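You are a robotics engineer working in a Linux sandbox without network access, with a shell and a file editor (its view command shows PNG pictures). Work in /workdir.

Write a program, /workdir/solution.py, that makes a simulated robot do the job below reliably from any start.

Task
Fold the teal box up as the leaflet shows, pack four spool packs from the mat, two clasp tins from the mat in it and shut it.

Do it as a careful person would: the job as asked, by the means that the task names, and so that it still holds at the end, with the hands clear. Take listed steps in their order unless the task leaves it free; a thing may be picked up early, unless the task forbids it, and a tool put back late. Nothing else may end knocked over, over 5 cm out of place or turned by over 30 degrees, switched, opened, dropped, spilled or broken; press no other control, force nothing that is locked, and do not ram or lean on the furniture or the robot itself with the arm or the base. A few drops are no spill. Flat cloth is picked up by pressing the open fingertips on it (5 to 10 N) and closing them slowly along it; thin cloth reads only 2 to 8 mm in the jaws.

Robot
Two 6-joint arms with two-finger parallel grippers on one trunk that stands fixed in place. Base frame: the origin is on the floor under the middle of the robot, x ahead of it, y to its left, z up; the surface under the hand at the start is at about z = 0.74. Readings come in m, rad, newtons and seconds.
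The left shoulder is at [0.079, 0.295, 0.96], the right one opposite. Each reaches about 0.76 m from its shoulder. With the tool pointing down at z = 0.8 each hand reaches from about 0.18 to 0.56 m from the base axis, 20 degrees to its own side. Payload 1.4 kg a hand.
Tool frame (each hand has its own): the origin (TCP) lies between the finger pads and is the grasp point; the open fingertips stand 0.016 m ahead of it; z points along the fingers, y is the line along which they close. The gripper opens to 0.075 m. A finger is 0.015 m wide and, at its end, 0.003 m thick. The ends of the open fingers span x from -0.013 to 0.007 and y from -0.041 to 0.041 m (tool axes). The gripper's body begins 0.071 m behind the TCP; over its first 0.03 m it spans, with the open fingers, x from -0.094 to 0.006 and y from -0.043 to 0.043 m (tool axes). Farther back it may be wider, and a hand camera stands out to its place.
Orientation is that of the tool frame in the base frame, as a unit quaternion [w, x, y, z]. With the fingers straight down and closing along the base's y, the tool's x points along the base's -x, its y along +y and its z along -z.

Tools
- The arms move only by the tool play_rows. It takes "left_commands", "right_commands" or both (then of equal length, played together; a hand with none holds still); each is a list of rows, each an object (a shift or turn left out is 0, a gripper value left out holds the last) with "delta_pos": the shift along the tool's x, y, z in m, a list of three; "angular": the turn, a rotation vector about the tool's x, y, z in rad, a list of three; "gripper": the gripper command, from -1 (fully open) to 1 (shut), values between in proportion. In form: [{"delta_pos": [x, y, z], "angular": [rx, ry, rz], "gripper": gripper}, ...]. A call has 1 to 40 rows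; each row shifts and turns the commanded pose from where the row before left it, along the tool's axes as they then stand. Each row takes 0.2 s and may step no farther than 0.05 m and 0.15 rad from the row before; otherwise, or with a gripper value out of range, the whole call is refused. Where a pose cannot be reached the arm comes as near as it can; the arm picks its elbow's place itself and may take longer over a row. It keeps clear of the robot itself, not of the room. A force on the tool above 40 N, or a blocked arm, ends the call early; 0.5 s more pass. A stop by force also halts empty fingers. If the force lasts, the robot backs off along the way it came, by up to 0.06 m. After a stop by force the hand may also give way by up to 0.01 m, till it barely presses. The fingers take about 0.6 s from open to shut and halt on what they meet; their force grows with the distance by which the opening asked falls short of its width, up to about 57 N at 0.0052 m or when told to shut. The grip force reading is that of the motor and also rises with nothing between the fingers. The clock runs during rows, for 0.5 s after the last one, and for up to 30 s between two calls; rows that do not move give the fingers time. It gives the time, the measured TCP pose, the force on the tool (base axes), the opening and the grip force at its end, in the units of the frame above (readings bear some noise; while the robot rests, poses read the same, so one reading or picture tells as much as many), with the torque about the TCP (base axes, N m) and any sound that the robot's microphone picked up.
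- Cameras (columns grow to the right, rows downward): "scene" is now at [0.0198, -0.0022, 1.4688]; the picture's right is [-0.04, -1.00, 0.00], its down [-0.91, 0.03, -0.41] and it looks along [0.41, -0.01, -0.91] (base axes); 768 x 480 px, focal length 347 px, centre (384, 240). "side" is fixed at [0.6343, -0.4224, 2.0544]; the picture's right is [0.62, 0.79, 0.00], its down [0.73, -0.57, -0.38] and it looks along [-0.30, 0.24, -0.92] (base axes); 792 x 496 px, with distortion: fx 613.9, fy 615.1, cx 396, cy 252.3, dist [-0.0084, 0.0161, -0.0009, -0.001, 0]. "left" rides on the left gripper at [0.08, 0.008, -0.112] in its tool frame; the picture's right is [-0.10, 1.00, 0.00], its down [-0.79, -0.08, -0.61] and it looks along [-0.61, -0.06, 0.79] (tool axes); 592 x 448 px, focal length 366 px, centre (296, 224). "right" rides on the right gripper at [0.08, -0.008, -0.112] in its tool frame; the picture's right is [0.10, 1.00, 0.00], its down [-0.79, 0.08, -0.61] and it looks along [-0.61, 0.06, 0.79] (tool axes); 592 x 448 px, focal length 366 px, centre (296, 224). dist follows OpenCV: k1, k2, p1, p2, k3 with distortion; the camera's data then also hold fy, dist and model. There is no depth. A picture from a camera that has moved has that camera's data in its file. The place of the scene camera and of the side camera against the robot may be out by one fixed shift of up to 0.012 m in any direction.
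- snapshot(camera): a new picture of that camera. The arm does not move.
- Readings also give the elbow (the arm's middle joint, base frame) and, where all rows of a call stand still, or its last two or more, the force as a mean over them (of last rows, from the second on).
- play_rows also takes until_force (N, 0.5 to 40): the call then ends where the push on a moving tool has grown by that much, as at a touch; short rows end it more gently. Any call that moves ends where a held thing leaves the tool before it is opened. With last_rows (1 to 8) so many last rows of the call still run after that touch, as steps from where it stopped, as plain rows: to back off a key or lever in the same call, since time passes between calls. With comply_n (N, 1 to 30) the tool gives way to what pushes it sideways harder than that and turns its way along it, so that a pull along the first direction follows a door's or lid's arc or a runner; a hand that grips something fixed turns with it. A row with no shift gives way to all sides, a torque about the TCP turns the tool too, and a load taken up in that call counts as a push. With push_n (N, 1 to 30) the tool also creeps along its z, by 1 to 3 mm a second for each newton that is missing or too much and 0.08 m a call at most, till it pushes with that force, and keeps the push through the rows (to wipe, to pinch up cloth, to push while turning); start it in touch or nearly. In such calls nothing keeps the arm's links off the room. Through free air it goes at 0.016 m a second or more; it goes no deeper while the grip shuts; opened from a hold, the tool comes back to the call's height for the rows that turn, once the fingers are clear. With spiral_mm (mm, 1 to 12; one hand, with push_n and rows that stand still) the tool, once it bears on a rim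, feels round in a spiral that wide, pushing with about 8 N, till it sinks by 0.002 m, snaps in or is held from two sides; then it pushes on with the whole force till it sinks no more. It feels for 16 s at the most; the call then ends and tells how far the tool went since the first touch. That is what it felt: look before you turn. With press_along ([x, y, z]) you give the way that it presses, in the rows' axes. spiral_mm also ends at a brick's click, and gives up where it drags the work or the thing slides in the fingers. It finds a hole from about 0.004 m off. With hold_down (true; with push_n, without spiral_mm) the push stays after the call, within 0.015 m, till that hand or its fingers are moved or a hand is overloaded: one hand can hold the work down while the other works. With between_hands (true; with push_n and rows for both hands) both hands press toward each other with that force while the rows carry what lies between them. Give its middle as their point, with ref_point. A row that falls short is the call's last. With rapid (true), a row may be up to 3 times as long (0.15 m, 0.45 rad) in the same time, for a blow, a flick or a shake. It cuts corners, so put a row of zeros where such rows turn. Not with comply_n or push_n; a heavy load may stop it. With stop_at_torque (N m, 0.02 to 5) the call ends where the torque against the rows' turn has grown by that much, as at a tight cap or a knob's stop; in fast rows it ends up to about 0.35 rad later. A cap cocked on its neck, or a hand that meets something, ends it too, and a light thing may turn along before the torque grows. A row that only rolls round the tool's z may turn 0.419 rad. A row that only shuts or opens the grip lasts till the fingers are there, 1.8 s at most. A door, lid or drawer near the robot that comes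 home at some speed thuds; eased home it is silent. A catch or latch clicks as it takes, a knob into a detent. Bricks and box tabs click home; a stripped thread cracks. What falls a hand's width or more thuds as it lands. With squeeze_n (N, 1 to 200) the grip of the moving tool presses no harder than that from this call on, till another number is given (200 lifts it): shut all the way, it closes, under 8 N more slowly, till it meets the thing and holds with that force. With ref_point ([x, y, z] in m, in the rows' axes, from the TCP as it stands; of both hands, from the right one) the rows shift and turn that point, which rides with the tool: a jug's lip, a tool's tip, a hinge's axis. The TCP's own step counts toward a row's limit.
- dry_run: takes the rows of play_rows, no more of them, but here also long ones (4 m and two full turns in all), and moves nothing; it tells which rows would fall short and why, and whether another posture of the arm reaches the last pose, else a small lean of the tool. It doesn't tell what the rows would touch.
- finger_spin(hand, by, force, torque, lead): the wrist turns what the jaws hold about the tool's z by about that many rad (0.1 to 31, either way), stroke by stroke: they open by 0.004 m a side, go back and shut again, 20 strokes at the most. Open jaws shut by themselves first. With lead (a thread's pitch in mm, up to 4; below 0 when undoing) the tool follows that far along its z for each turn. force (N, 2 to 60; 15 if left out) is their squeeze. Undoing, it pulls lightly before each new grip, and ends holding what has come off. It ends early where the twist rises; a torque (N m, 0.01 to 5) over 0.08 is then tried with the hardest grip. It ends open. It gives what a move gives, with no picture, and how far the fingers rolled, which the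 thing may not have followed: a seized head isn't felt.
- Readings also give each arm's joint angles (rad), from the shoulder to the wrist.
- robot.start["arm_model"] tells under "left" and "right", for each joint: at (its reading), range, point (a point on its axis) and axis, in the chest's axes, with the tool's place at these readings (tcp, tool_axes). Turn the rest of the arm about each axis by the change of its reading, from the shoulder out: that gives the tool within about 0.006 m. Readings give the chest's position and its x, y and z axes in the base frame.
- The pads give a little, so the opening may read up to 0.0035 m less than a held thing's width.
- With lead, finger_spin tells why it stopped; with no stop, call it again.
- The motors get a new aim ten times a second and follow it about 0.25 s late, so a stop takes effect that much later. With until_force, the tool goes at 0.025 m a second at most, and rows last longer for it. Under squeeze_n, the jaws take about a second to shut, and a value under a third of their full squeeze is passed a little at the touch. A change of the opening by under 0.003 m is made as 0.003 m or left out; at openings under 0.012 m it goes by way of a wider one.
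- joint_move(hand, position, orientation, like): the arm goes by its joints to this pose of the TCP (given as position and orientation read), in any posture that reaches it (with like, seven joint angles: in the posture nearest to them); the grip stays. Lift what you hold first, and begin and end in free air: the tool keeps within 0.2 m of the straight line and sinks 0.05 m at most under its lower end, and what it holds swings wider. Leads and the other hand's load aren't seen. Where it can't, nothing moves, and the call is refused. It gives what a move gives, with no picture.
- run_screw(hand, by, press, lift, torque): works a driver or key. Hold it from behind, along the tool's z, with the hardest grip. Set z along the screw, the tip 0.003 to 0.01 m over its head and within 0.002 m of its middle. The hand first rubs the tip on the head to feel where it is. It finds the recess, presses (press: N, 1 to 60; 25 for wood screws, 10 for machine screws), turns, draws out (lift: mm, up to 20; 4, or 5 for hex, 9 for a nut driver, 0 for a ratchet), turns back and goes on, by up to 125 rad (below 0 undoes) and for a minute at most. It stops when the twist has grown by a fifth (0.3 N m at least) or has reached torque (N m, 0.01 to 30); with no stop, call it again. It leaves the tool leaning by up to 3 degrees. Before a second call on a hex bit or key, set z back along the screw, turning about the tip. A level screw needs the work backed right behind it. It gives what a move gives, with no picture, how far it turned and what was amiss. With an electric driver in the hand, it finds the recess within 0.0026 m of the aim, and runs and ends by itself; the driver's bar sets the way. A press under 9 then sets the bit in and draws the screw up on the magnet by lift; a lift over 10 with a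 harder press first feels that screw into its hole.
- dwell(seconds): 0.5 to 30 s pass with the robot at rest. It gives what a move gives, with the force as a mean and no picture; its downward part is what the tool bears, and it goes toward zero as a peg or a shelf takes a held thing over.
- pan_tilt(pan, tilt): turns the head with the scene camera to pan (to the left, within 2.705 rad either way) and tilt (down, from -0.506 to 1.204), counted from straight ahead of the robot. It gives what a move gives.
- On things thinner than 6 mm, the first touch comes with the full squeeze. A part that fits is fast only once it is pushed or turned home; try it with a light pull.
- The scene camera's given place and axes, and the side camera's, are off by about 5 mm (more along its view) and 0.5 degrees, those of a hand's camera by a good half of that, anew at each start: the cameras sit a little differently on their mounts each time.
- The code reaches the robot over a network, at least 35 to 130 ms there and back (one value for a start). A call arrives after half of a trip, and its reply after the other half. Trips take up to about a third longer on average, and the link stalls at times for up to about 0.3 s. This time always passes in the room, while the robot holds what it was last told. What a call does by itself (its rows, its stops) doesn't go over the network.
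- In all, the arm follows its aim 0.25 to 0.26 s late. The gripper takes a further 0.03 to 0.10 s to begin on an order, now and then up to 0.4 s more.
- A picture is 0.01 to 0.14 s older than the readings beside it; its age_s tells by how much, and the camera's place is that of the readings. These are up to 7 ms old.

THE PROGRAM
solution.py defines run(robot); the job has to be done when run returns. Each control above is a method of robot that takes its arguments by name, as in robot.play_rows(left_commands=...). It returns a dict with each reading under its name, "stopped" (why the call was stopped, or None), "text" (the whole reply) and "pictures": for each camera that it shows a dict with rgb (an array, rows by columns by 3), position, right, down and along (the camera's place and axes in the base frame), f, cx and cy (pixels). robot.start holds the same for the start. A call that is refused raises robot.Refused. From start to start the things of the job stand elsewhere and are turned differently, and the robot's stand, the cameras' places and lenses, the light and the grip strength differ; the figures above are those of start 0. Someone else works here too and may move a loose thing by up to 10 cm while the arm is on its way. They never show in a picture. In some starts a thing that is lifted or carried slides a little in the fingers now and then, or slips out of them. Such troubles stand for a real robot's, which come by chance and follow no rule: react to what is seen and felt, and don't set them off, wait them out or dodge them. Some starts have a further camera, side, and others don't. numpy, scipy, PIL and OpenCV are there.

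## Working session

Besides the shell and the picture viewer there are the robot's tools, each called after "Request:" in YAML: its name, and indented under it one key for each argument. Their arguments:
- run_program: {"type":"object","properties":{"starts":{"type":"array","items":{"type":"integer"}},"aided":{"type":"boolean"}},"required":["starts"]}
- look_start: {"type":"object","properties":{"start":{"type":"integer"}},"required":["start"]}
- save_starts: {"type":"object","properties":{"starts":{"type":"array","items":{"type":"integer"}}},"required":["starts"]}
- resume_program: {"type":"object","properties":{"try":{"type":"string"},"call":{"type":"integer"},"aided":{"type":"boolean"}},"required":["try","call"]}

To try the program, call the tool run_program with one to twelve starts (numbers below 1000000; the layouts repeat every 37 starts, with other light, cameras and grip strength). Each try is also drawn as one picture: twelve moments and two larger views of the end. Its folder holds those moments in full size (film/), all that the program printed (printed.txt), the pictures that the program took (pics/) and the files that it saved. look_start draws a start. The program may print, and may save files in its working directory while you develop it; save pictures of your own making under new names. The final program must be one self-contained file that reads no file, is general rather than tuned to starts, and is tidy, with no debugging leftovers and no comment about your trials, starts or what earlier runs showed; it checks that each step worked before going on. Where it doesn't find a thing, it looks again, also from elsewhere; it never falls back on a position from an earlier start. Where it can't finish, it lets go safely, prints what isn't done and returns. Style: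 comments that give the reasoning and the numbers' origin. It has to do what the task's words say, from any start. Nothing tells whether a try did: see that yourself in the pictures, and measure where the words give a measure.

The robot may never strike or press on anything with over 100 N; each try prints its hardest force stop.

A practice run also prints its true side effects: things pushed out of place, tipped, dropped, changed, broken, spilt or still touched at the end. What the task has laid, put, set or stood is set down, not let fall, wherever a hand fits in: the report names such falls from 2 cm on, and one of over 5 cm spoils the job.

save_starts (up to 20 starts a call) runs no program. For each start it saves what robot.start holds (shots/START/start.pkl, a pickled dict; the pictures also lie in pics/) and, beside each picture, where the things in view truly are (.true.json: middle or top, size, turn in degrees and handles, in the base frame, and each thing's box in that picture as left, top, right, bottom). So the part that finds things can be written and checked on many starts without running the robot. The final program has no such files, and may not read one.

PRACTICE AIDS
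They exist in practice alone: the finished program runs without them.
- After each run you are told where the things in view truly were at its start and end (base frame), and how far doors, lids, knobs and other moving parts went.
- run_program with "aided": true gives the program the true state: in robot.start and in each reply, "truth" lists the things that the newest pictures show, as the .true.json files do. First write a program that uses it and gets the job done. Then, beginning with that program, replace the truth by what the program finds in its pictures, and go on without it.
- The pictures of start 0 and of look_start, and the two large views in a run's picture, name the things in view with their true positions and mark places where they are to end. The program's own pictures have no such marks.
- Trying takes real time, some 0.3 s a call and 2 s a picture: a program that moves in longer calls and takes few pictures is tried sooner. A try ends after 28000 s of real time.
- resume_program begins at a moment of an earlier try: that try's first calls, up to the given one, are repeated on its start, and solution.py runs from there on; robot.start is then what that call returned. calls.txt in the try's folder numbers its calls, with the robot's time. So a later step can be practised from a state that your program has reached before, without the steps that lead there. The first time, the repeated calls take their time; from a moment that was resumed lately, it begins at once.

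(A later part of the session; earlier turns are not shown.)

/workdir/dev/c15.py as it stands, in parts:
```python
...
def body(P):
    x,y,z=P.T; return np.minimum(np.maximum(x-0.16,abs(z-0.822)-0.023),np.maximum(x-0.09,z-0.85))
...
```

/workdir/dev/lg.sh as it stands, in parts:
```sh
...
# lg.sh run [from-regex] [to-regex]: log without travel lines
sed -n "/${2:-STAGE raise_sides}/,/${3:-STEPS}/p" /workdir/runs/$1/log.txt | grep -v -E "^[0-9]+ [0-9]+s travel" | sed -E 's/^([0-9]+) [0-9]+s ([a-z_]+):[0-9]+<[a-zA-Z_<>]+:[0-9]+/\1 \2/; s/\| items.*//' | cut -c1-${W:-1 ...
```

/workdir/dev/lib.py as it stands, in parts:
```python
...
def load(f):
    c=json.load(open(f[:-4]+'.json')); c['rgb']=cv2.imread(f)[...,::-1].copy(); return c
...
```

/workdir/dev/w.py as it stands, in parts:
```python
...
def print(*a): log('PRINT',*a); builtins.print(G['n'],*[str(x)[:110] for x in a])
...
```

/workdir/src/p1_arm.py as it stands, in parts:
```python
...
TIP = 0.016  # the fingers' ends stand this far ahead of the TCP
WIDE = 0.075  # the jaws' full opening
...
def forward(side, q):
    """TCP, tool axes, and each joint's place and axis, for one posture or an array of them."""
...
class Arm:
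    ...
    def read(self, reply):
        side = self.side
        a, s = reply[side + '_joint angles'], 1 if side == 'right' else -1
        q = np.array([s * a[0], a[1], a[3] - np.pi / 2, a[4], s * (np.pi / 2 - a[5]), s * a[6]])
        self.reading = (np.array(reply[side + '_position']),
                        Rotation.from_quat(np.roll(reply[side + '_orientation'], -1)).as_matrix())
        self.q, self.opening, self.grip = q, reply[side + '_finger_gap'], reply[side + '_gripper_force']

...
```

```bash
cd /workdir; awk '$1>=628 && $1<=760 || /^STEP|^PRINT/ && f; $1==628{f=1} $1==760{f=0}' runs/102_start9/log.txt | grep -v travel | sed -E 's/^([0-9]+) [0-9]+s ([a-z_]+):[0-9]+<[a-zA-Z_<>]+:[0-9]+/\1 \2/; s/fW=[0-9]+ nW=[0-9]+ ffe=[0-9]+ nfe=[0-9]+ fbe=[0-9]+ nbe=[0-9]+//' | cut -c1-125 | head -90
```

```text
628 stroke L(0 73 61) e(0 -1 5) g46.2/1 F(-0 3 6) [433 -113 -2]  FW=90 wt=53 iw=10
629 stroke L(-1 70 52) e(-1 -2 3) g46.2/1 F(-5 10 5) [433 -113 -2]  FW=90 wt=61 iw=10
630 stroke L(-2 69 43) e(-2 -1 1) g43.3/1 F(-5 6 8) [433 -113 -2]  FW=90 wt=70 iw=27
631 stroke L(-4 74 27) e(-4 4 -9) g40.7/1 F(-2 2 6) [433 -113 -2]  FW=88 wt=97 iw=36
632 stroke L(-5 71 25) e(-5 1 -6) g35.2/2 F(-4 3 6) [433 -113 -2]  FW=88 wt=97 iw=40
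633 stroke L(-5 71 23) e(-5 -0 -3) g31.9/2 F(-5 5 5) [433 -113 -2]  FW=88 wt=98 iw=46
634 unbrace R(-88 -84 97) e(-0 -0 -0) g75.0/0 F(-1 1 -5) [433 -113 -2]  FW=88 wt=98 iw=47
635 squeeze_home L(-5 72 17) e(-5 -0 2) g29.0/2 F(-7 5 6) [433 -113 -2]  FW=89 wt=97 iw=55
636    ! stopped in row 1 (left hand): the held thing left the tool; the commanded pose is now the measured one None
637 squeeze_home L(-2 73 11) e(-2 1 2) g29.0/2 F(-5 7 5) R(-87 -85 97) e(1 -1 0) g75.0/0 F(1 1 -3) [434 -112 -2]  FW=89 wt=97
638 squeeze_home L(-1 71 12) e(-1 -6 3) g23.3/21 F(-7 9 5) [435 -116 -3]  FW=89 wt=92 iw=69
639 squeeze_home L(1 72 14) e(1 -8 5) g16.9/6 F(7 -7 2) [436 -119 -3]  FW=89 wt=76 iw=93
640    ! stopped in row 3 (left hand): the held thing left the tool; the commanded pose is now the measured one None
641 squeeze_home L(2 73 14) e(2 -8 5) g10.3/13 F(6 -10 2) R(-86 -85 98) e(2 -1 1) g75.0/0 F(0 2 -3) [436 -121 -2]  FW=90 wt=7
642 squeeze_home L(2 73 14) e(2 -10 5) g10.1/13 F(6 -9 2) [436 -121 -2]  FW=90 wt=70 iw=108
643 squeeze_home L(2 75 13) e(2 -9 4) g8.8/28 F(8 -10 2) [437 -121 -2 T1]  FW=90 wt=71 iw=109
644 squeeze_home L(2 75 13) e(2 -9 4) g8.8/28 F(6 -9 1) [437 -120 -2 T2]  FW=90 wt=72 iw=109
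645 squeeze_home L(2 75 14) e(2 -9 5) g8.8/27 F(6 -9 1) [437 -120 -2 T2]  FW=90 wt=72 iw=109
646 squeeze_home L(2 75 14) e(2 -9 5) g8.8/28 F(7 -8 1) [437 -120 -2 T2]  FW=90 wt=72 iw=109
647 squeeze_home L(1 80 13) e(1 -3 4) g9.9/15 F(-5 3 1) [437 -115 -2]  FW=90 wt=69 iw=109
648 squeeze_home L(-4 82 5) e(-4 0 -4) g12.1/0 F(-8 8 2) [437 -112 -2]  FW=90 wt=70 iw=109
649 squeeze_home L(-4 84 6) e(-4 -0 -3) g8.6/36 F(7 -8 -1) [437 -112 -2]  FW=90 wt=70 iw=110
650 squeeze_home L(-4 84 6) e(-4 -0 -3) g8.6/36 F(6 -8 -0) [437 -112 -2]  FW=90 wt=70 iw=110
651 squeeze_home L(-4 84 6) e(-4 -0 -3) g8.6/36 F(6 -8 -0) [437 -112 -2]  FW=90 wt=70 iw=110
652 squeeze_home L(-4 84 6) e(-4 1 -3) g8.8/22 F(-6 5 -0) [437 -111 -2]  FW=90 wt=70 iw=110
653 squeeze_home L(-4 84 6) e(-4 2 -3) g11.9/0 F(-8 9 3) [437 -111 -2]  FW=90 wt=70 iw=109
654 squeeze_home L(-4 85 6) e(-4 0 -3) g8.6/35 F(7 -10 0) [437 -111 -2]  FW=90 wt=70 iw=110
655 squeeze_home L(-4 84 6) e(-4 0 -3) g8.6/36 F(8 -9 0) [437 -111 -2]  FW=90 wt=70 iw=110
656 squeeze_home L(-4 84 6) e(-4 0 -3) g8.6/35 F(7 -10 0) [437 -111 -2]  FW=90 wt=70 iw=110
657 squeeze_home L(-3 84 6) e(-3 1 -3) g8.8/22 F(-2 2 -0) [438 -111 -2]  FW=90 wt=70 iw=110
658 squeeze_home L(-4 84 5) e(-4 3 -4) g11.9/0 F(-8 8 3) [438 -110 -2]  FW=90 wt=69 iw=109
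659 squeeze_home L(-4 85 6) e(-4 1 -3) g8.8/26 F(5 -6 -1) [438 -110 -2]  FW=90 wt=70 iw=110
660 squeeze_home L(-4 85 6) e(-4 1 -3) g8.4/53 F(5 -8 -1) [438 -110 -2]  FW=90 wt=70 iw=110
661 squeeze_home L(1 87 100) e(1 3 1) g64.7/0 F(0 -1 -3) [438 -112 -2]  FW=90 wt=70 iw=108
666 LOOK [441 -119 -1]  FW=89 wt=87 iw=8 | err [1 0 1] wt=18 iw=-100 | items 6 0 ov 0.98 17s/2512s
STEP inner wall m=2.68 s=1.15 l-1,20/r-1,24 FW=90 wt=84 iw=96
670 brace R(-85 -33 11) e(-1 2 0) g75.0/0 F(1 -1 4) [438 -112 -2]  FW=90 wt=70 iw=108
671 brace lag61/21 R(-86 -35 8) e(-2 0 7) g74.8/0 F(-2 -0 20) [439 -112 -2]  FW=90 wt=70 iw=108
672 brace R(-76 -35 7) e(-3 0 7) g49.5/3 F(-6 -0 20) [436 -112 -2]  FW=90 wt=70 iw=108
675 stroke L(0 79 61) e(0 -1 1) g74.6/0 F(-7 5 4) [437 -112 -2]  FW=90 wt=70 iw=108
676 stroke L(3 67 81) e(3 -10 12) g74.8/1 F(1 2 -6) [437 -112 -2]  FW=90 wt=70 iw=108
677 stroke L(-5 66 68) e(-5 0 -5) g74.8/0 F(-7 7 3) [437 -112 -2]  FW=90 wt=70 iw=108
678 stroke L(-2 73 59) e(-2 -1 3) g46.2/1 F(0 3 5) [438 -114 -3]  FW=90 wt=70 iw=108
679 stroke L(-2 70 48) e(-2 -1 -0) g46.2/1 F(-6 9 4) [438 -114 -3]  FW=90 wt=70 iw=108
680 stroke L(-11 69 33) e(-11 -1 -9) g43.1/0 F(-7 6 3) [438 -114 -3]  FW=90 wt=70 iw=108
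681 stroke L(-16 80 17) e(-16 11 -19) g40.5/0 F(-7 4 4) [438 -114 -3]  FW=90 wt=70 iw=108
682 stroke L(-13 82 16) e(-13 12 -15) g37.4/0 F(-8 5 2) [438 -114 -3]  FW=90 wt=70 iw=108
683 stroke L(-7 81 18) e(-7 9 -9) g31.5/0 F(-7 7 3) [438 -114 -3]  FW=90 wt=70 iw=108
684 unbrace R(-88 -86 97) e(-0 -2 -0) g75.0/0 F(-1 0 -3) [440 -114 -3]  FW=90 wt=70 iw=108
685 squeeze_home L(-8 85 4) e(-8 12 -11) g28.6/0 F(-8 7 2) [440 -114 -3]  FW=90 wt=70 iw=108
686 squeeze_home L(-6 79 5) e(-6 7 -4) g28.6/0 F(-8 9 4) [441 -116 -3]  FW=90 wt=70 iw=108
687 squeeze_home L(-5 83 5) e(-5 0 -4) g21.1/0 F(-9 10 3) [441 -114 -3]  FW=90 wt=70 iw=108
688 squeeze_home L(-4 84 7) e(-4 -1 -2) g16.3/0 F(8 -8 1) [441 -113 -3]  FW=90 wt=70 iw=108
689 squeeze_home L(-4 84 6) e(-4 -4 -3) g12.3/0 F(6 -10 0) [442 -112 -3]  FW=90 wt=70 iw=108
690 squeeze_home L(-3 85 7) e(-3 -4 -2) g10.1/8 F(8 -9 0) [442 -111 -3]  FW=90 wt=69 iw=109
691 squeeze_home L(-2 86 7) e(-2 -4 -2) g8.8/24 F(8 -10 -1) [443 -111 -2]  FW=90 wt=70 iw=110
692 squeeze_home L(-2 87 6) e(-2 -3 -3) g8.8/23 F(4 -5 -0) [444 -109 -2]  FW=90 wt=70 iw=110
693 squeeze_home L(-2 88 6) e(-2 -2 -3) g8.8/24 F(3 -4 -0) [444 -109 -2]  FW=90 wt=70 iw=110
694 squeeze_home L(-2 88 6) e(-2 -2 -3) g8.8/23 F(3 -5 -0) [444 -109 -2]  FW=90 wt=70 iw=110
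695 squeeze_home L(-2 88 5) e(-2 -1 -4) g9.0/13 F(-5 4 0) [444 -108 -2]  FW=90 wt=70 iw=110
696 squeeze_home L(-5 89 5) e(-5 1 -4) g12.1/0 F(-8 8 3) [443 -107 -2]  FW=90 wt=69 iw=109
697 squeeze_home L(-4 89 6) e(-4 -1 -3) g8.6/36 F(5 -6 -0) [444 -107 -2]  FW=90 wt=71 iw=109
698 squeeze_home L(-4 90 6) e(-4 0 -3) g8.6/37 F(4 -7 -0) [444 -107 -2]  FW=90 wt=71 iw=109
699 squeeze_home L(-4 91 6) e(-4 1 -3) g8.6/37 F(5 -7 -0) [444 -107 -2]  FW=90 wt=71 iw=109
700 squeeze_home L(-4 89 6) e(-4 0 -3) g8.8/19 F(-4 3 0) [444 -106 -2]  FW=90 wt=70 iw=110
701 squeeze_home L(-6 89 6) e(-6 1 -3) g11.9/0 F(-7 7 3) [444 -105 -2]  FW=90 wt=70 iw=109
702 squeeze_home L(-5 91 6) e(-5 1 -3) g8.6/36 F(9 -10 -0) [444 -106 -2]  FW=90 wt=70 iw=110
703 squeeze_home L(-4 91 6) e(-4 1 -3) g8.6/35 F(8 -9 -1) [444 -106 -2]  FW=90 wt=70 iw=110
704 squeeze_home L(-5 90 6) e(-5 0 -3) g8.6/35 F(7 -9 -1) [444 -106 -2]  FW=90 wt=70 iw=110
705 squeeze_home L(-5 90 6) e(-5 1 -3) g8.8/20 F(-3 2 1) [444 -106 -2]  FW=90 wt=70 iw=110
706 squeeze_home L(-5 90 5) e(-5 3 -4) g11.9/0 F(-7 9 4) [444 -105 -2]  FW=90 wt=70 iw=109
707 squeeze_home L(-5 91 6) e(-5 1 -3) g8.6/35 F(5 -7 -1) [444 -106 -2]  FW=90 wt=70 iw=110
708 squeeze_home L(-5 91 6) e(-5 1 -3) g8.6/36 F(6 -8 -0) [444 -105 -2]  FW=90 wt=70 iw=110
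709 squeeze_home L(1 90 100) e(1 -0 1) g65.1/0 F(-1 -1 -4) [444 -107 -2]  FW=90 wt=70 iw=109
714 LOOK [448 -113 -2]  FW=90 wt=91 | err [1 1 -0] wt=22 iw=-108 | items 6 0 ov 0.98 17s/2656s
STEP inner wall m=2.68 s=0.85 l-1,20/r-1,24 FW=90 wt=84 iw=96
718 brace R(-85 -34 11) e(-0 1 0) g75.0/0 F(1 1 2) [444 -107 -2]  FW=90 wt=70 iw=109
719 brace lag63/21 R(-85 -35 8) e(-1 0 7) g74.8/0 F(-2 -0 17) [445 -107 -2]  FW=90 wt=70 iw=109
720 brace R(-77 -35 7) e(-4 0 7) g51.3/4 F(-7 -0 20) [442 -106 -2]  FW=90 wt=69 iw=109
723 stroke L(0 80 62) e(0 0 1) g75.0/0 F(-7 5 4) [443 -106 -2]  FW=90 wt=70 iw=109
724 stroke L(3 67 80) e(3 -10 11) g75.0/0 F(-0 3 -6) [443 -106 -2]  FW=90 wt=70 iw=109
725 stroke L(-1 66 74) e(-1 0 2) g75.0/0 F(-6 8 4) [443 -106 -2]  FW=90 wt=70 iw=109
726 stroke L(-1 74 59) e(-1 -0 3) g46.9/1 F(1 4 5) [444 -108 -3]  FW=90 wt=70 iw=109
727 stroke L(-3 71 46) e(-3 -1 -2) g46.6/1 F(-6 8 4) [444 -108 -3]  FW=90 wt=70 iw=109
728 stroke L(-16 70 28) e(-16 -1 -14) g43.8/0 F(-5 4 2) [444 -108 -3]  FW=90 wt=70 iw=108
729 stroke L(-17 81 16) e(-17 11 -21) g40.9/1 F(-5 3 2) [444 -108 -3]  FW=90 wt=70 iw=108
730 stroke L(-11 83 16) e(-11 13 -15) g37.8/1 F(-8 6 2) [444 -108 -3]  FW=90 wt=70 iw=108
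731 stroke L(-7 79 18) e(-7 7 -9) g30.8/0 F(-8 7 4) [444 -108 -3]  FW=90 wt=70 iw=108
732 unbrace R(-90 -85 96) e(-2 -1 -1) g75.0/0 F(2 1 -4) [446 -108 -3]  FW=90 wt=70 iw=108
733 squeeze_home L(-9 85 4) e(-9 12 -11) g27.9/0 F(-8 6 3) [446 -108 -3]  FW=90 wt=70 iw=108
```

```bash
cd /workdir; grep -n "click" runs/102_start9/log.txt | head; awk '$1>=733 && $1<=800 || /^STEP|^PRINT/ && f; $1==733{f=1} $1==800{f=0}' runs/102_start9/log.txt | grep -v travel | sed -E 's/^([0-9]+) [0-9]+s ([a-z_]+):[0-9]+<[a-zA-Z_<>]+:[0-9]+/\1 \2/; s/fW=[0-9]+ nW=[0-9]+ ffe=[0-9]+ nfe=[0-9]+ fbe=[0-9]+ nbe=[0-9]+//' | cut -c1-125 | head -34; cat runs/102_start9/calls.txt | sed -n '745,800p' | cut -c1-100 | head -12; cat dev/x2.py | head -30
```

```text
651:791    ! None click, click
733 squeeze_home L(-9 85 4) e(-9 12 -11) g27.9/0 F(-8 6 3) [446 -108 -3]  FW=90 wt=70 iw=108
734 squeeze_home L(-7 78 4) e(-7 6 -5) g27.9/0 F(-8 9 3) [446 -110 -3]  FW=90 wt=70 iw=108
735 squeeze_home L(-5 79 5) e(-5 -3 -4) g20.9/0 F(-8 9 2) [447 -110 -3]  FW=90 wt=70 iw=108
736 squeeze_home L(-4 79 7) e(-4 -5 -2) g16.1/0 F(7 -8 0) [447 -109 -3]  FW=90 wt=70 iw=108
737 squeeze_home L(-4 81 6) e(-4 -5 -3) g12.1/1 F(9 -10 -1) [447 -110 -3]  FW=90 wt=70 iw=108
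738 squeeze_home L(-3 81 6) e(-3 -6 -3) g10.1/9 F(7 -8 -0) [447 -110 -3]  FW=90 wt=69 iw=109
739 squeeze_home L(-3 83 6) e(-3 -6 -3) g8.8/24 F(8 -9 -1) [448 -109 -3]  FW=90 wt=70 iw=110
740 squeeze_home L(-3 83 6) e(-3 -5 -3) g8.8/23 F(7 -9 -0) [448 -108 -3]  FW=90 wt=70 iw=110
741 squeeze_home L(-3 83 6) e(-3 -5 -3) g8.8/25 F(8 -8 0) [448 -107 -3]  FW=90 wt=70 iw=110
742 squeeze_home L(-3 84 6) e(-3 -4 -3) g8.8/24 F(7 -8 -1) [448 -107 -3]  FW=90 wt=70 iw=110
743 squeeze_home L(-2 85 6) e(-2 -2 -3) g8.8/19 F(-4 3 0) [448 -106 -3]  FW=90 wt=70 iw=110
744 squeeze_home L(-4 86 5) e(-4 0 -4) g11.9/0 F(-4 3 3) [448 -104 -3]  FW=90 wt=70 iw=108
745 squeeze_home L(-4 86 6) e(-4 -2 -3) g8.6/35 F(8 -8 -0) [448 -105 -3]  FW=90 wt=70 iw=110
746 squeeze_home L(-4 86 6) e(-4 -2 -3) g8.6/35 F(7 -9 -0) [448 -105 -3]  FW=90 wt=70 iw=110
747 squeeze_home L(-3 87 7) e(-3 -1 -2) g8.6/36 F(7 -8 -1) [448 -105 -3]  FW=90 wt=70 iw=110
748 squeeze_home L(-3 87 5) e(-3 -0 -4) g8.8/20 F(-7 5 -0) [448 -104 -3]  FW=90 wt=70 iw=110
749 squeeze_home L(-4 88 5) e(-4 2 -4) g11.9/0 F(-9 9 2) [448 -104 -3]  FW=90 wt=75 iw=104
750 squeeze_home L(-4 88 6) e(-4 -0 -3) g8.8/26 F(7 -11 0) [448 -104 -3]  FW=90 wt=76 iw=104
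751 squeeze_home L(-5 88 6) e(-5 0 -3) g8.4/53 F(9 -9 0) [448 -104 -3]  FW=90 wt=76 iw=104
752 squeeze_home L(-4 89 6) e(-4 1 -3) g8.8/23 F(6 -6 -0) [449 -103 -3]  FW=90 wt=76 iw=104
753 squeeze_home L(-4 89 5) e(-4 2 -4) g8.8/26 F(-4 2 1) [449 -103 -3]  FW=90 wt=77 iw=103
754 squeeze_home L(-4 88 5) e(-4 3 -4) g12.8/0 F(-8 8 3) [449 -102 -3]  FW=90 wt=77 iw=102
755 squeeze_home L(-4 88 7) e(-4 -0 -2) g8.6/35 F(8 -9 -1) [449 -103 -3]  FW=90 wt=78 iw=103
756 squeeze_home L(-4 89 6) e(-4 0 -3) g8.6/35 F(7 -6 0) [449 -103 -3]  FW=90 wt=78 iw=103
757 squeeze_home L(0 89 98) e(0 1 -1) g65.1/0 F(0 0 -4) [449 -104 -3]  FW=90 wt=78 iw=101
762 LOOK [452 -111 -3]  FW=90 wt=87 iw=8 | err [1 0 0] wt=10 iw=-93 | items 6 0 ov 0.98 16s/2794s
STEP inner wall m=2.68 s=0.85 l-1,20/r-1,24 FW=90 wt=84 iw=96
766 brace R(-85 -34 12) e(-1 1 1) g75.0/0 F(1 0 4) [449 -104 -3]  FW=90 wt=78 iw=101
767 brace lag64/22 R(-85 -35 8) e(-1 -0 7) g74.8/0 F(-4 0 19) [450 -104 -3]  FW=90 wt=78 iw=101
768 brace R(-76 -34 7) e(-3 1 7) g50.8/3 F(-6 -1 20) [448 -104 -3]  FW=90 wt=78 iw=101
771 stroke L(-1 79 60) e(-1 -1 0) g75.0/0 F(-5 3 4) [448 -104 -3]  FW=90 wt=78 iw=101
772 stroke L(1 67 81) e(1 -10 12) g75.0/0 F(-1 3 -6) [448 -104 -3]  FW=90 wt=78 iw=101
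773 stroke L(-2 65 73) e(-2 -0 1) g75.0/0 F(-8 8 3) [448 -104 -3]  FW=90 wt=78 iw=101
774 stroke L(-0 74 58) e(-0 -0 3) g46.4/1 F(-1 3 6) [449 -106 -4]  FW=90 wt=79 iw=100
745 1898.2 s play_rows
746 1899.6 s play_rows
747 1901.0 s play_rows
748 1902.5 s play_rows
749 1903.9 s play_rows
750 1905.3 s play_rows
751 1906.7 s play_rows
752 1908.1 s play_rows
753 1909.5 s play_rows
754 1910.9 s play_rows
755 1912.4 s play_rows
756 1916.6 s play_rows
def experiment(b):
    rng=np.random.default_rng(int(b.robot.start['left_position'][0]*1e4)); D=[]; t0=time.time()
    b.rig.swing({side:[PARKED[side]] for side in SIDES})
    while time.time()-t0<150:
        side=SIDES[rng.integers(2)]; s=1 if side=='left' else -1
        R=spin(np.r_[ray(rng.uniform(0,360)),0]*np.radians(rng.uniform(0,58)))@turn(UP,rng.uniform(0,360))@upright(-X)
        y=s*rng.uniform(-0.12,0.55); z=rng.uniform(0.76,0.92)
        P=np.array([(x,y,z) for x in np.arange(0.42,0.10,-0.009)])
        q=inverse(side,P,np.repeat(R[None],len(P),0)); ok=joint_slack(q)>0.02
        if ok.sum()<8: continue
        k=np.argmax(ok); n=k+np.argmin(np.r_[ok[k:],False]); P=P[k:n]; q=q[k:n]
        if len(P)<8 or forward(side,q[-1])[2][3:,0].min()>0.24 and P[-1,0]>0.28: continue
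        W=[forward(side,PARKED[side]+(q[0]-PARKED[side])*f)[:2] for f in (0.25,0.5,0.75)]+[(p,R) for p in P]
        p0,R0=b.arms[side].commanded; rows=[]
        for p,R1 in W: rows.append({'delta_pos':(R0.T@(p-p0)).tolist(),'angular':rotvec(R0.T@R1).tolist()}); p0,R0=p,R1
        try: r=b.robot.dry_run(**{side+'_commands':rows})
        except Exception as e: continue
        D.append((side,q,r['text']))
    pickle.dump(D,open('exp.pkl','wb')); print(len(D))
STAGES[:]=[experiment]
```

```bash
cd /workdir; for s in 9 0 13 4; do grep -E "LOOK" runs/102_start$s/log.txt | tail -1 | grep -oE "[0-9]+s/[0-9]+s"; tail -1 runs/102_start$s/calls.txt; ls -l --time-style=full-iso runs/102_start$s/log.txt runs/102_start$s/pics/000* 2>/dev/null| awk '{print $7,$9}'; done; cat dev/c16.py; grep -E "^STEP|LOOK" runs/102_start4/log.txt | sed -n '/STEP flap\|STEP .* wing/,/STEP back wall/p' | sed -E 's/fW=[0-9]+ nW=[0-9]+ ffe=[0-9]+ nfe=[0-9]+ fbe=[0-9]+ nbe=[0-9]+//; s/\| items.*//' | cut -c1-150
```

```text
9s/4475s
1348 3170.1 s snapshot
17:57:48.611849716 runs/102_start9/log.txt
00:00:00.000000000 runs/102_start9/pics/000_left.json
00:00:00.000000000 runs/102_start9/pics/000_left.png
00:00:00.000000000 runs/102_start9/pics/000_right.json
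00:00:00.000000000 runs/102_start9/pics/000_right.png
00:00:00.000000000 runs/102_start9/pics/000_scene.json
00:00:00.000000000 runs/102_start9/pics/000_scene.png
00:00:00.000000000 runs/102_start9/pics/000_side.json
00:00:00.000000000 runs/102_start9/pics/000_side.png
3s/125s
62 141.1 s joint_move
16:46:22.053754133 runs/102_start0/log.txt
00:00:00.000000000 runs/102_start0/pics/000_left.json
00:00:00.000000000 runs/102_start0/pics/000_left.png
00:00:00.000000000 runs/102_start0/pics/000_right.json
00:00:00.000000000 runs/102_start0/pics/000_right.png
00:00:00.000000000 runs/102_start0/pics/000_scene.json
00:00:00.000000000 runs/102_start0/pics/000_scene.png
00:00:00.000000000 runs/102_start0/pics/000_side.json
00:00:00.000000000 runs/102_start0/pics/000_side.png
19s/5498s
1501 3720.3 s snapshot
18:14:53.578769679 runs/102_start13/log.txt
00:00:00.000000000 runs/102_start13/pics/000_left.json
00:00:00.000000000 runs/102_start13/pics/000_left.png
00:00:00.000000000 runs/102_start13/pics/000_right.json
00:00:00.000000000 runs/102_start13/pics/000_right.png
00:00:00.000000000 runs/102_start13/pics/000_scene.json
00:00:00.000000000 runs/102_start13/pics/000_scene.png
00:00:00.000000000 runs/102_start13/pics/000_side.json
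00:00:00.000000000 runs/102_start13/pics/000_side.png
16s/4032s
1052 2636.6 s snapshot
17:50:26.961314643 runs/102_start4/log.txt
00:00:00.000000000 runs/102_start4/pics/000_left.json
00:00:00.000000000 runs/102_start4/pics/000_left.png
00:00:00.000000000 runs/102_start4/pics/000_right.json
00:00:00.000000000 runs/102_start4/pics/000_right.png
00:00:00.000000000 runs/102_start4/pics/000_scene.json
00:00:00.000000000 runs/102_start4/pics/000_scene.png
00:00:00.000000000 runs/102_start4/pics/000_side.json
00:00:00.000000000 runs/102_start4/pics/000_side.png
exec(open('/workdir/dev/lib.py').read())
hit,free=pickle.load(open('/tmp/w/body.pkl','rb'))
def balls(s,q):
    p,R,J,A=forward(s,q); c,r=hand_in_space(Aim(p+R[:,2]*TIP,R,WIDE)); c2,r2=arm_balls(s,q)
    keep=np.r_[0:42,49:63]
    c=np.vstack([c,c2[keep]]); return c*(1,1 if s=='left' else -1,1),np.r_[r,r2[keep]]
hit=[h for h in hit if np.isfinite(h[1]).all()]
H=np.array([balls(*h)[0] for h in hit]); r=balls(*hit[0])[1]; F=np.array([balls(*h)[0] for h in free])
def boxd(P,lo,hi):
    d=np.maximum(np.array(lo)-P,P-np.array(hi)); return np.linalg.norm(np.maximum(d,0),axis=-1)+np.minimum(d.max(-1),0)
def parts(P,v):
    P=P.copy(); P[...,1]=abs(P[...,1])
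    return np.array([boxd(P,(-1,-1,v[0]),(v[1],v[2],v[3])),boxd(P,(-1,0.3-v[4],v[0]),(v[5],0.3+v[4],v[6])),boxd(P,(-1,-1,0),(v[7],v[8],2)),np.linalg.norm(P-(0.06,0.3,v[9]),axis=-1)-v[10]])
def res(v):
    d=(parts(H,v).min(0)-r).min(1); f=(parts(F,v).min(0)-r).min(1); return np.r_[d,np.minimum(f,0)]
best=None; rng=np.random.default_rng(0)
for k in range(14):
    v0=np.array([0.8,0.16,0.45,0.85,0.1,0.17,0.87,0.07,0.05,0.95,0.06])+rng.normal(0,0.02,11)*(k>0)
    o=least_squares(res,v0,loss='soft_l1',f_scale=0.004,diff_step=1e-3,max_nfev=25)
    if best is None or o.cost<best.cost: best=o
v=best.x; print(v.round(3)); e=res(v)[:len(H)]; print(np.percentile(e,[0,2,10,25,50,75,90,98,100]))
d=parts(H,v)-r; which=d.min(2).argmin(0); print(np.bincount(which))
for i in np.argsort(-abs(e))[:12]:
    j=d[which[i],i].argmin(); print('%.3f'%e[i],which[i],j,(H[i,j]*1e3).round(),(H[i,0]*1e3).round(),hit[i][1].round(2))
STEP flap m=5.37 s=1.15 r+1,0 fl=16
504 LOOK [411 -183 -2]  FW=87 wt=88 iw=94 fl=5 | err [2 -1 -0] ffe=-2 FW=-2 iw=3 fl=-2 
STEP flap m=5.36 s=1.15 r+1,0 fl=21
515 LOOK [412 -177 -2]  FW=87 wt=89 iw=94 fl=16 | err [1 -2 -0] ffe=-2 FW=-3 iw=3 fl=-4 
STEP flap m=5.41 s=1.15 r+1,0 fl=32
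526 LOOK [411 -170 -1]  FW=88 wt=89 iw=94 fl=30 | err [2 -1 -1] ffe=-2 nfe=2 FW=-2 wt=2 iw=3 fl=-2 
STEP flap m=5.56 s=1.15 r+1,0 fl=66
537 LOOK [416 -168 -2]  FW=87 wt=92 iw=96 fl=65 | err [2 -2 -1] FW=-3 wt=4 iw=4 fl=2 
STEP near wing m=1.51 s=1.08 r-1,0 ng=16
548 LOOK [415 -168 -3]  FW=87 wt=92 iw=96 fl=65 ng=9 | err [1 -1 -1] FW=-2 wt=5 iw=4 fl=2 
STEP near wing m=1.44 s=1.07 r-1,0 ng=25
559 LOOK [419 -169 -3]  FW=88 wt=93 iw=96 fl=64 ng=23 | err [1 -1 -0] ffe=-2 FW=-2 wt=5 iw=4 fl=2 
STEP far wing m=2.04 s=0.68 r-1,-12 fg=16
570 LOOK [419 -171 -3]  FW=87 wt=92 iw=93 fl=51 fg=7 ng=23 | err [1 -1 -0] FW=-2 wt=4 fl=2 fg=-2 
STEP flap m=5.28 s=1.15 r+1,0 fl=66
581 LOOK [423 -169 -4]  FW=87 wt=92 iw=93 fl=63 fg=7 ng=23 | err [2 -1 -1] ffe=-2 nfe=2 FW=-2 wt=5 iw=2 
STEP far wing m=1.95 s=0.87 r-1,-12 fg=23
592 LOOK [424 -172 -3]  FW=87 wt=92 iw=92 fl=51 fg=22 ng=23 | err [1 -1 -1] fW=2 nfe=2 FW=-2 wt=5 fl=3 fg=-3 
STEP flap m=5.16 s=1.15 r+1,0 fl=66
603 LOOK [429 -169 -4]  FW=87 wt=93 iw=92 fl=63 fg=23 ng=23 | err [1 -1 -1] fW=2 nfe=2 FW=-2 wt=5 fg=-2 
STEP far wing m=1.79 s=1.12 r-1,0 fg=89
614 LOOK [447 -175 -5]  FW=88 wt=93 iw=93 fl=51 fg=88 ng=23 | err [1 -1 -1] ffe=-2 nfe=2 FW=-2 wt=6 fl=2 
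STEP flap m=4.88 s=1.15 r+1,0 fl=66
625 LOOK [451 -173 -6]  FW=88 wt=93 iw=93 fl=61 fg=89 ng=23 | err [2 -0 -1] ffe=-2 nfe=2 FW=-2 wt=6 
STEP carry m=1.16 s=0.99 r-1,0 [281 -265 32] 
634 LOOK [285 -265 31]  FW=91 wt=93 iw=93 fl=63 fg=89 ng=22 | err [1 -0 -1] fW=2 ffe=-2 nfe=2 wt=5 fg=2 ng=-2 
STEP near wing m=1.93 s=1.06 r+1,15 ng=89
645 LOOK [281 -268 29]  FW=90 wt=93 iw=92 fl=63 fg=89 ng=89 | err [1 -1 0] fW=2 ffe=-2 nfe=2 wt=5 fg=2 
STEP back wall m=1.06 s=0.85 r+1,22/l+1,0 BW=35 fl=63
```

```bash
cd /workdir; tail -12 runs/102_start4/log.txt | cut -c1-260; cat runs/102_start4/printed.txt | tail -5 | cut -c1-300; ls runs/102_start4 | grep -v -E "look|state"; ls runs/102_start4/film; grep -rn "order box" start0 shots/0 --include=*.json -l | head -3
```

```text
ITEM clasp tin left 0 s=1.15 [ 0.506  0.214 86.     0.005] 86.0 -> [ 0.28 -0.   90.    0.  ] 430
1045 2624s travel:994<move_item:2050 L(440 297 92) e(-2 -2 -0) g75.0/0 F(-8 10 -0) 
PRINT clasp tin: the clasp tin is no longer where it was
1048 2626s back_off:1013<pack:2188 L(441 295 92) e(1 -1 1) g75.0/0 F(-1 2 1) [282 -283 31] fW=90 nW=89 ffe=90 nfe=90 fbe=89 nbe=86 FW=90 wt=88 iw=91 BW=36 fl=53 fg=87 ng=87
1049 2628s back_off:1013<pack:2188 L(444 291 135) e(4 -5 -7) g75.0/0 F(-0 0 -4) [282 -283 31] fW=90 nW=89 ffe=90 nfe=90 fbe=89 nbe=86 FW=90 wt=88 iw=91 BW=36 fl=53 fg=87 ng=87
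1050 2629s back_off:1013<pack:2188 L(446 291 197) e(5 -6 -5) g75.0/0 F(-9 12 -5) [282 -283 31] fW=90 nW=89 ffe=90 nfe=90 fbe=89 nbe=86 FW=90 wt=88 iw=91 BW=36 fl=53 fg=87 ng=87
1051 2636s travel:994<park:1000 L(383 640 253) e(9 -5 -5) g75.0/0 F(8 0 4) 
1053 LOOK [281 -270 31] fW=91 nW=90 ffe=87 nfe=92 fbe=89 nbe=87 FW=92 wt=91 iw=92 BW=32 fl=52 fg=87 ng=88 | err [0 -0 0] ffe=-3 nfe=2 nbe=2 FW=2 wt=3 BW=-4 lid=3 ng=2 | items 1 5 ov 0.98 16s/4032s
   est [('c', 506, 214, 86)]
   true [('s', 39, -56, 3, 0, 0), ('s', -42, -61, 3, 0, 0), ('s', 40, -11, 3, -1, 0), ('s', -44, -7, 3, 0, 0), ('c', 40, 35, 3, -54, 0), ('c', 437, 298, 5, 55, 0)]
PRINT Not done: only 5 of the 6 items are packed.
STEPS fW6 nW7 fW18 fW86 nW23 nW67 c nW81 nW81 nW83 fW90 nbe89 fbe91 c nfe91 c ffe91 wt10 wt11 wt30 c FW-0 FW51 c iw7 iw96 fl5 fl16 fl30 fl65 ng9 ng23 fg7 fl63 fg22 fl63 fg88 fl61 c ng89 BW33 ir ir il ir il ir il il il il il il il il il il il il il il il il il 
1029 clasp tin: the clasp tin is no longer where it was
1038 clasp tin: the clasp tin is no longer where it was
1047 clasp tin: the clasp tin is no longer where it was
1053 Not done: only 5 of the 6 items are packed.
fW6 nW7 fW18 fW86 nW23 nW67 c nW81 nW81 nW83 fW90 nbe89 fbe91 c nfe91 c ffe91 wt10 wt11 wt30 c FW-0 FW51 c iw7 iw96 fl5 fl16 fl30 fl65 ng9 ng23 fg7 fl63 fg22 fl63 fg88 fl61 c ng89 BW33 ir ir il ir il ir il il il il il il il il il il il il il il il il il il il il il il il il il il il il il il il il i
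calls.txt
film
film.png
log.txt
pics
printed.txt
solution.py
00_0s.png
01_981s.png
02_1451s.png
03_1674s.png
04_1917s.png
05_2104s.png
06_2262s.png
07_2341s.png
08_2419s.png
09_2498s.png
10_2578s.png
11_2637s.png
```

View /workdir/runs/102_start4/film.png

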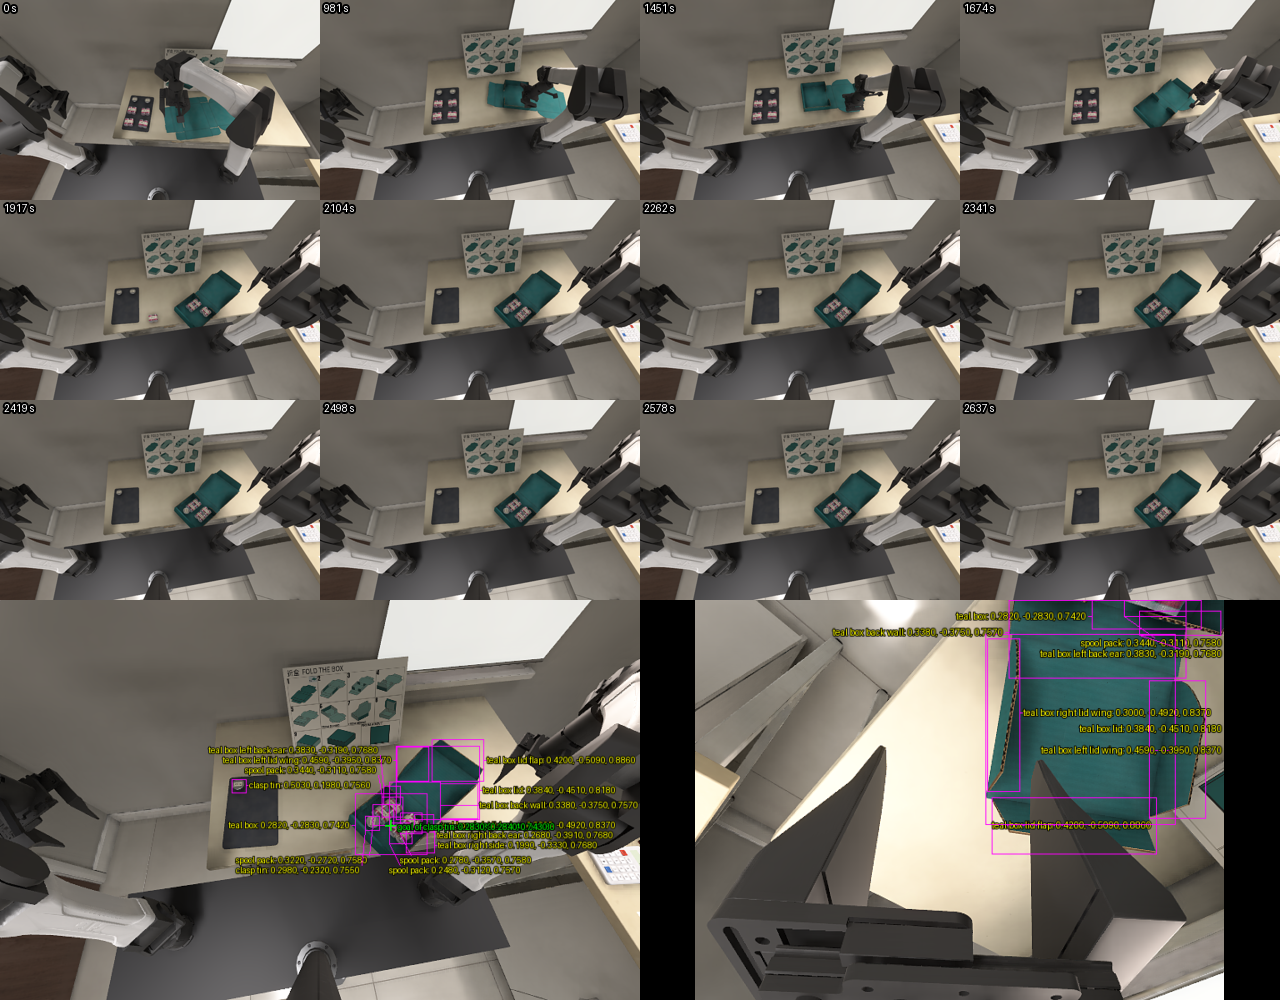

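```bash
cd /workdir; cat > /tmp/m.py <<'E'
exec(open('/workdir/dev/lib.py').read())
hit,free=pickle.load(open('/tmp/w/body.pkl','rb'))
hit=[h for h in hit if np.isfinite(h[1]).all()]
def from_body(P):
    x,y,z=np.moveaxis(P,-1,0); a,b=x-0.164,abs(z-0.828)-0.029
    return np.minimum(np.hypot(np.maximum(a,0),np.maximum(b,0))+np.minimum(np.maximum(a,b),0), np.sqrt((x-0.06)**2+(abs(y)-0.3)**2+(z-0.955)**2)-0.07)
def hull(gap):
    return np.array([(x,s*(gap/2+y),z,r) for s in(-1,1) for x,y,z,r in((0,0.002,-0.004,0.004),(-0.045,0.007,-0.046,0.008),(-0.084,0.012,-0.087,0.012))]+[(0.08,0,-0.13,0.024),(-0.044,0,-0.18,0.045)]+[(x,y,-0.1,0.018) for x in(-0.078,-0.01) for y in(-0.04,0.04)])
def room(s,q,mode):
    p,R,J,A=forward(s,q); H=hull(WIDE); d=(from_body(p+R[:,2]*TIP+H[:,:3]@R.T)-H[:,3]).min()
    if mode: d=min(d,from_body(J[3])-0.053)
    if mode>1: d=min(d,from_body(J[4]+A[4]*0.065)-0.034)
    return d
for mode in range(3):
    print(np.percentile([room(*h,mode) for h in hit],[0,2,10,25,50,75,90,98,100]),np.percentile([room(*h,mode) for h in free],[0,1,2,5]))
E
python3 /tmp/m.py; ls shots | wc -l; ls dev | tr '\n' ' '; grep -l "find(" dev/*.py
```

```text
[-0.056 -0.021 -0.01  -0.002  0.003  0.007  0.012  0.021  0.035] [-0.047 -0.042 -0.037 -0.034]
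[-0.056 -0.021 -0.01  -0.002  0.003  0.007  0.012  0.021  0.035] [-0.047 -0.042 -0.037 -0.034]
[-0.059 -0.021 -0.01  -0.002  0.003  0.007  0.012  0.021  0.035] [-0.062 -0.059 -0.055 -0.04 ]
37
base0.py c1.py c10.py c11.py c12.py c13.py c14.py c15.py c16.py c17.py c2.py c3.py c4.py c5.py c6.py c7.py c8.py c9.py d1.py e1.py e10.py e11.py e12.py e13.py e14.py e15.py e16.py e17.py e18.py e19.py e2.py e20.py e21.py e22.py e23.py e24.py e25.py e26.py e27.py e28.py e29.py e3.py e30.py e31.py e32.py e33.py e34.py e35.py e36.py e37.py e38.py e39.py e4.py e40.py e41.py e42.py e43.py e44.py e45.py e46.py e47.py e5.py e6.py e7.py e8.py e9.py f1.py f10.py f11.py f12.py f13.py f14.py f2.py f3.py f4.py f5.py f6.py f7.py f8.py f9.py furniture.pkl geo.py k0.py kin.py l1.py l2.py lg.sh lib.py m0.py mock.py mock2.py mon.py rect.py sim.py simall.sh summ.py t0.py t1.py t10.py t11.py t12.py t13.py t14.py t2.py t20.py t21.py t22.py t3.py t4.py t5.py t6.py t7.py t8.py t9.py v1.py w.py x1.py x2.py dev/c7.py
dev/c8.py
```

```bash
cd /workdir; cat dev/c8.py; cat dev/sim.py
```

```text
exec(open('/workdir/dev/c4.py').read().split("if __name__")[0]); ims=[]
for n,kind in ((7,PACK),(23,PACK),(13,TIN)):
    box,er,pl,ax=pickle.load(open(f'/tmp/w/cal{n}.pkl','rb')); log=pickle.load(open(f'/workdir/runs/097_start{n}/log.pkl','rb')); v=View(log[0][1],pl,ax)
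    xs,ys=np.arange(box['x']-0.14,box['x']+0.18,0.004),np.arange(-0.3,0.42,0.004); P=find(v,kind,2,xs,ys,lambda x,y:0.005)
    arm=FA('left'); arm.errors=er['left']; e=[e for e in log if e[0]=='item'][0]; arm.q,arm.q_sent=e[2:4]; h=View(e[5],*arm.lens_at(arm.links()))
    for w in (h,v):
        it=pinpoint(w,P[0],0.012)[0]; g=np.arange(-0.04,0.04,0.0002); F=Frame(it.x,it.y,it.yaw)
        px=w.pixels(F.place(np.stack(np.broadcast_arrays(g[None],g[:,None],0.005+kind.height),-1))).astype(np.float32); im=cv2.remap(w.rgb[...,::-1].copy(),px[...,0],px[...,1],cv2.INTER_LINEAR)
        for k in range(0,400,50): im[k,::4]=255; im[::4,k]=255
        ims.append(im)
        if kind is PACK: print((pinkness(im[...,::-1])[::10,[110,130,150,250,270,290]].mean(1)*100).astype(int))
montage(ims[::2]+ims[1::2],3)
# planner check: ideal arms, a box that does what each step expects
import sys,os
os.environ['OMP_NUM_THREADS']=os.environ['OPENBLAS_NUM_THREADS']='1'
exec(open('/workdir/dev/lib.py').read()); exec(compile(open('/workdir/src/p9_main.py').read(),'p9_main.py','exec'))
cv2.setNumThreads(1)
class Fake:
    class Refused(Exception): pass
    def __init__(s,n): s.start=pickle.load(open(f'/workdir/shots/{n}/start.pkl','rb'))
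S={}
def play(self,steps,carrying=False,**o):
    n=max(map(len,steps.values())); S['rows']+=n; S['calls']+=(n+39)//40
    for k in range(n):
        for side,own in steps.items(): self.arms[side].row(*own[min(k,len(own)-1)])
        if k%3==0 or k==n-1:
            d=apart(*(arm_balls(s,a.q_sent) for s,a in self.arms.items())); S['arms']=min(S['arms'],d)
            S['slack']=min(S['slack'],*(joint_slack(self.arms[s].q_wanted) for s in steps))
    for side in steps:
        a=self.arms[side]; a.q=a.q_wanted.copy(); a.opening=a.gap
        if o.get('squeeze_n')==20 and a.gap==0: S['held']=S['kind'].width-0.001
        if S.get('held'):
            if a.gap==0: a.opening=S['held']
            else: S['held']=0
    if S['step'] in('inner wall','tabs'): self.heard+='click'
Rig.play=play; Rig.sync=lambda s,side:None; Arm.links=lambda s:s.q
Bench.box_shift=lambda s:0; Bench.picture=lambda s,c:None; Bench.hand_view=lambda s,*a:None
real_pin=pinpoint
def look(s,expected=None):
    before,s.box=s.box,{k:np.float64(v) for k,v in {**s.box,**(expected or {})}.items()}; s.park([before])
Bench.look=look
def travel(s,side,q,gap=None,states=(),wanted=0.02,f=Bench.travel):
    swing=s.rig.swing
    def spy(routes,gap=None):
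        arm=s.arms[side]; card=cKDTree(frame_of(s.box).place(box_points(s.box))); last=arm.q_wanted; m=1
        for q in routes[side]:
            for b in np.linspace(last,q,12):
                c,r=hand_in_space(arm.tips_at(b)._replace(gap=max(arm.gap,gap or 0))); m=min(m,(np.minimum(s.room(c),card.query(c)[0])-r).min())
            last=q
        S['free']=min(S['free'],m); swing(routes,gap)
    s.rig.swing=spy; f(s,side,q,gap,states,wanted); s.rig.swing=swing
Bench.travel=travel
def fresh(name): S.update(step=name,arms=1,slack=1,free=1,t=time.process_time())
def report(text):
    bad=S['arms']<0.003 or S['slack']<0.0 or S['free']<0.004
    S['log'].append(f"{'!!' if bad else '  '} {text} arms {S['arms']*1e3:.0f} slack {S['slack']:.2f} free {S['free']*1e3:.0f} plan {S['t']-S['t0']:.1f}s run {time.process_time()-S['t']:.1f}s"); S['t0']=time.process_time()
real_perform=perform
def perform(bench,step,choice,wary):
    fresh(step.name); r=real_perform(bench,step,choice,wary); b=bench.box; S['n'][step.name in('carry','drag')]+=1
    if step.name not in('carry','drag'): S['worst']=min(S['worst'],(round(float(choice.margin),2),step.name))
    report(f"{step.name:14s} m={choice.margin:.2f} s={choice.score:.2f} {'/'.join(f'{c[0]}{w.flip:+d},{w.lean}' for c,w in zip(choice.cast,choice.ways))} box({b['x']*1e3:.0f} {b['y']*1e3:.0f} {b['yaw']:.0f})"); return r
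real_move=move_item
def move_item(bench,t):
    global pinpoint
    fresh('item'); S['kind']=t.start.item.kind; pinpoint=lambda v,item,w:(item,1)
    try: real_move(bench,t)
    finally: pinpoint=real_pin
    bench.items.remove(t.start.item); S['n'][2]+=t.end.item.foot!=BOARD
    if t.end.item.foot!=BOARD: bench.items.append(t.end.item)
    report(f"{t.start.item.kind.name} {t.side} lean {t.lean} s={t.score:.2f} m={t.start.margin:.2f}/{t.end.margin:.2f} ({t.start.item.x*1e3:.0f} {t.start.item.y*1e3:.0f})->({t.end.item.x*1e3:.0f} {t.end.item.y*1e3:.0f}){' relay' if t.end.item.foot!=BOARD else ''}")
def setup(n):
    S.update(rows=0,calls=0,log=[],n=[0,0,0],worst=(9,''),t0=time.process_time()); fresh('')
    b=Bench(Fake(n)); T=things(n); g=lambda k:[t for t in T if t['name']==k]; t=g('teal box')[0]
    for a in b.arms.values(): a.errors=USUAL_ERRORS.copy()
    b.box={**dict.fromkeys(HINGED,0),'x':t['centre'][0],'y':t['centre'][1],'yaw':t['yaw']%360-180}
    F=pickle.load(open('/workdir/dev/furniture.pkl','rb'))[n]; b.edge,b.leaflet=F[:2]
    m=true_mat(T); b.mat=Item(DARK_MAT,*m['centre'][:2],m['yaw'],0)
    b.items=[Item(k,*t['centre'][:2],t['yaw']%180,MAT) for k,_ in ORDER for t in g(k.name)]
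    b.rig.swing({side:[PARKED[side]] for side in SIDES}); return b
def go(n):
    b=setup(n); res='ok'; t0=time.process_time()
    try:
        for st in STAGES[2:]: st(b)
    except (GiveUp,Setback) as e: res='FAIL '+str(e)
    open(f'/tmp/w/sim{n}.txt','w').write('\n'.join(S['log'])+'\n')
    print(n,res,'edge %.3f'%b.edge,'steps,slides,relays',S['n'],'worst',S['worst'],'bad',sum(l[0]=='!' for l in S['log']),'rows',S['rows'],'cpu %.0f'%(time.process_time()-t0),flush=True)
if __name__=='__main__':
    for n in sys.argv[1:]: go(int(n))
```

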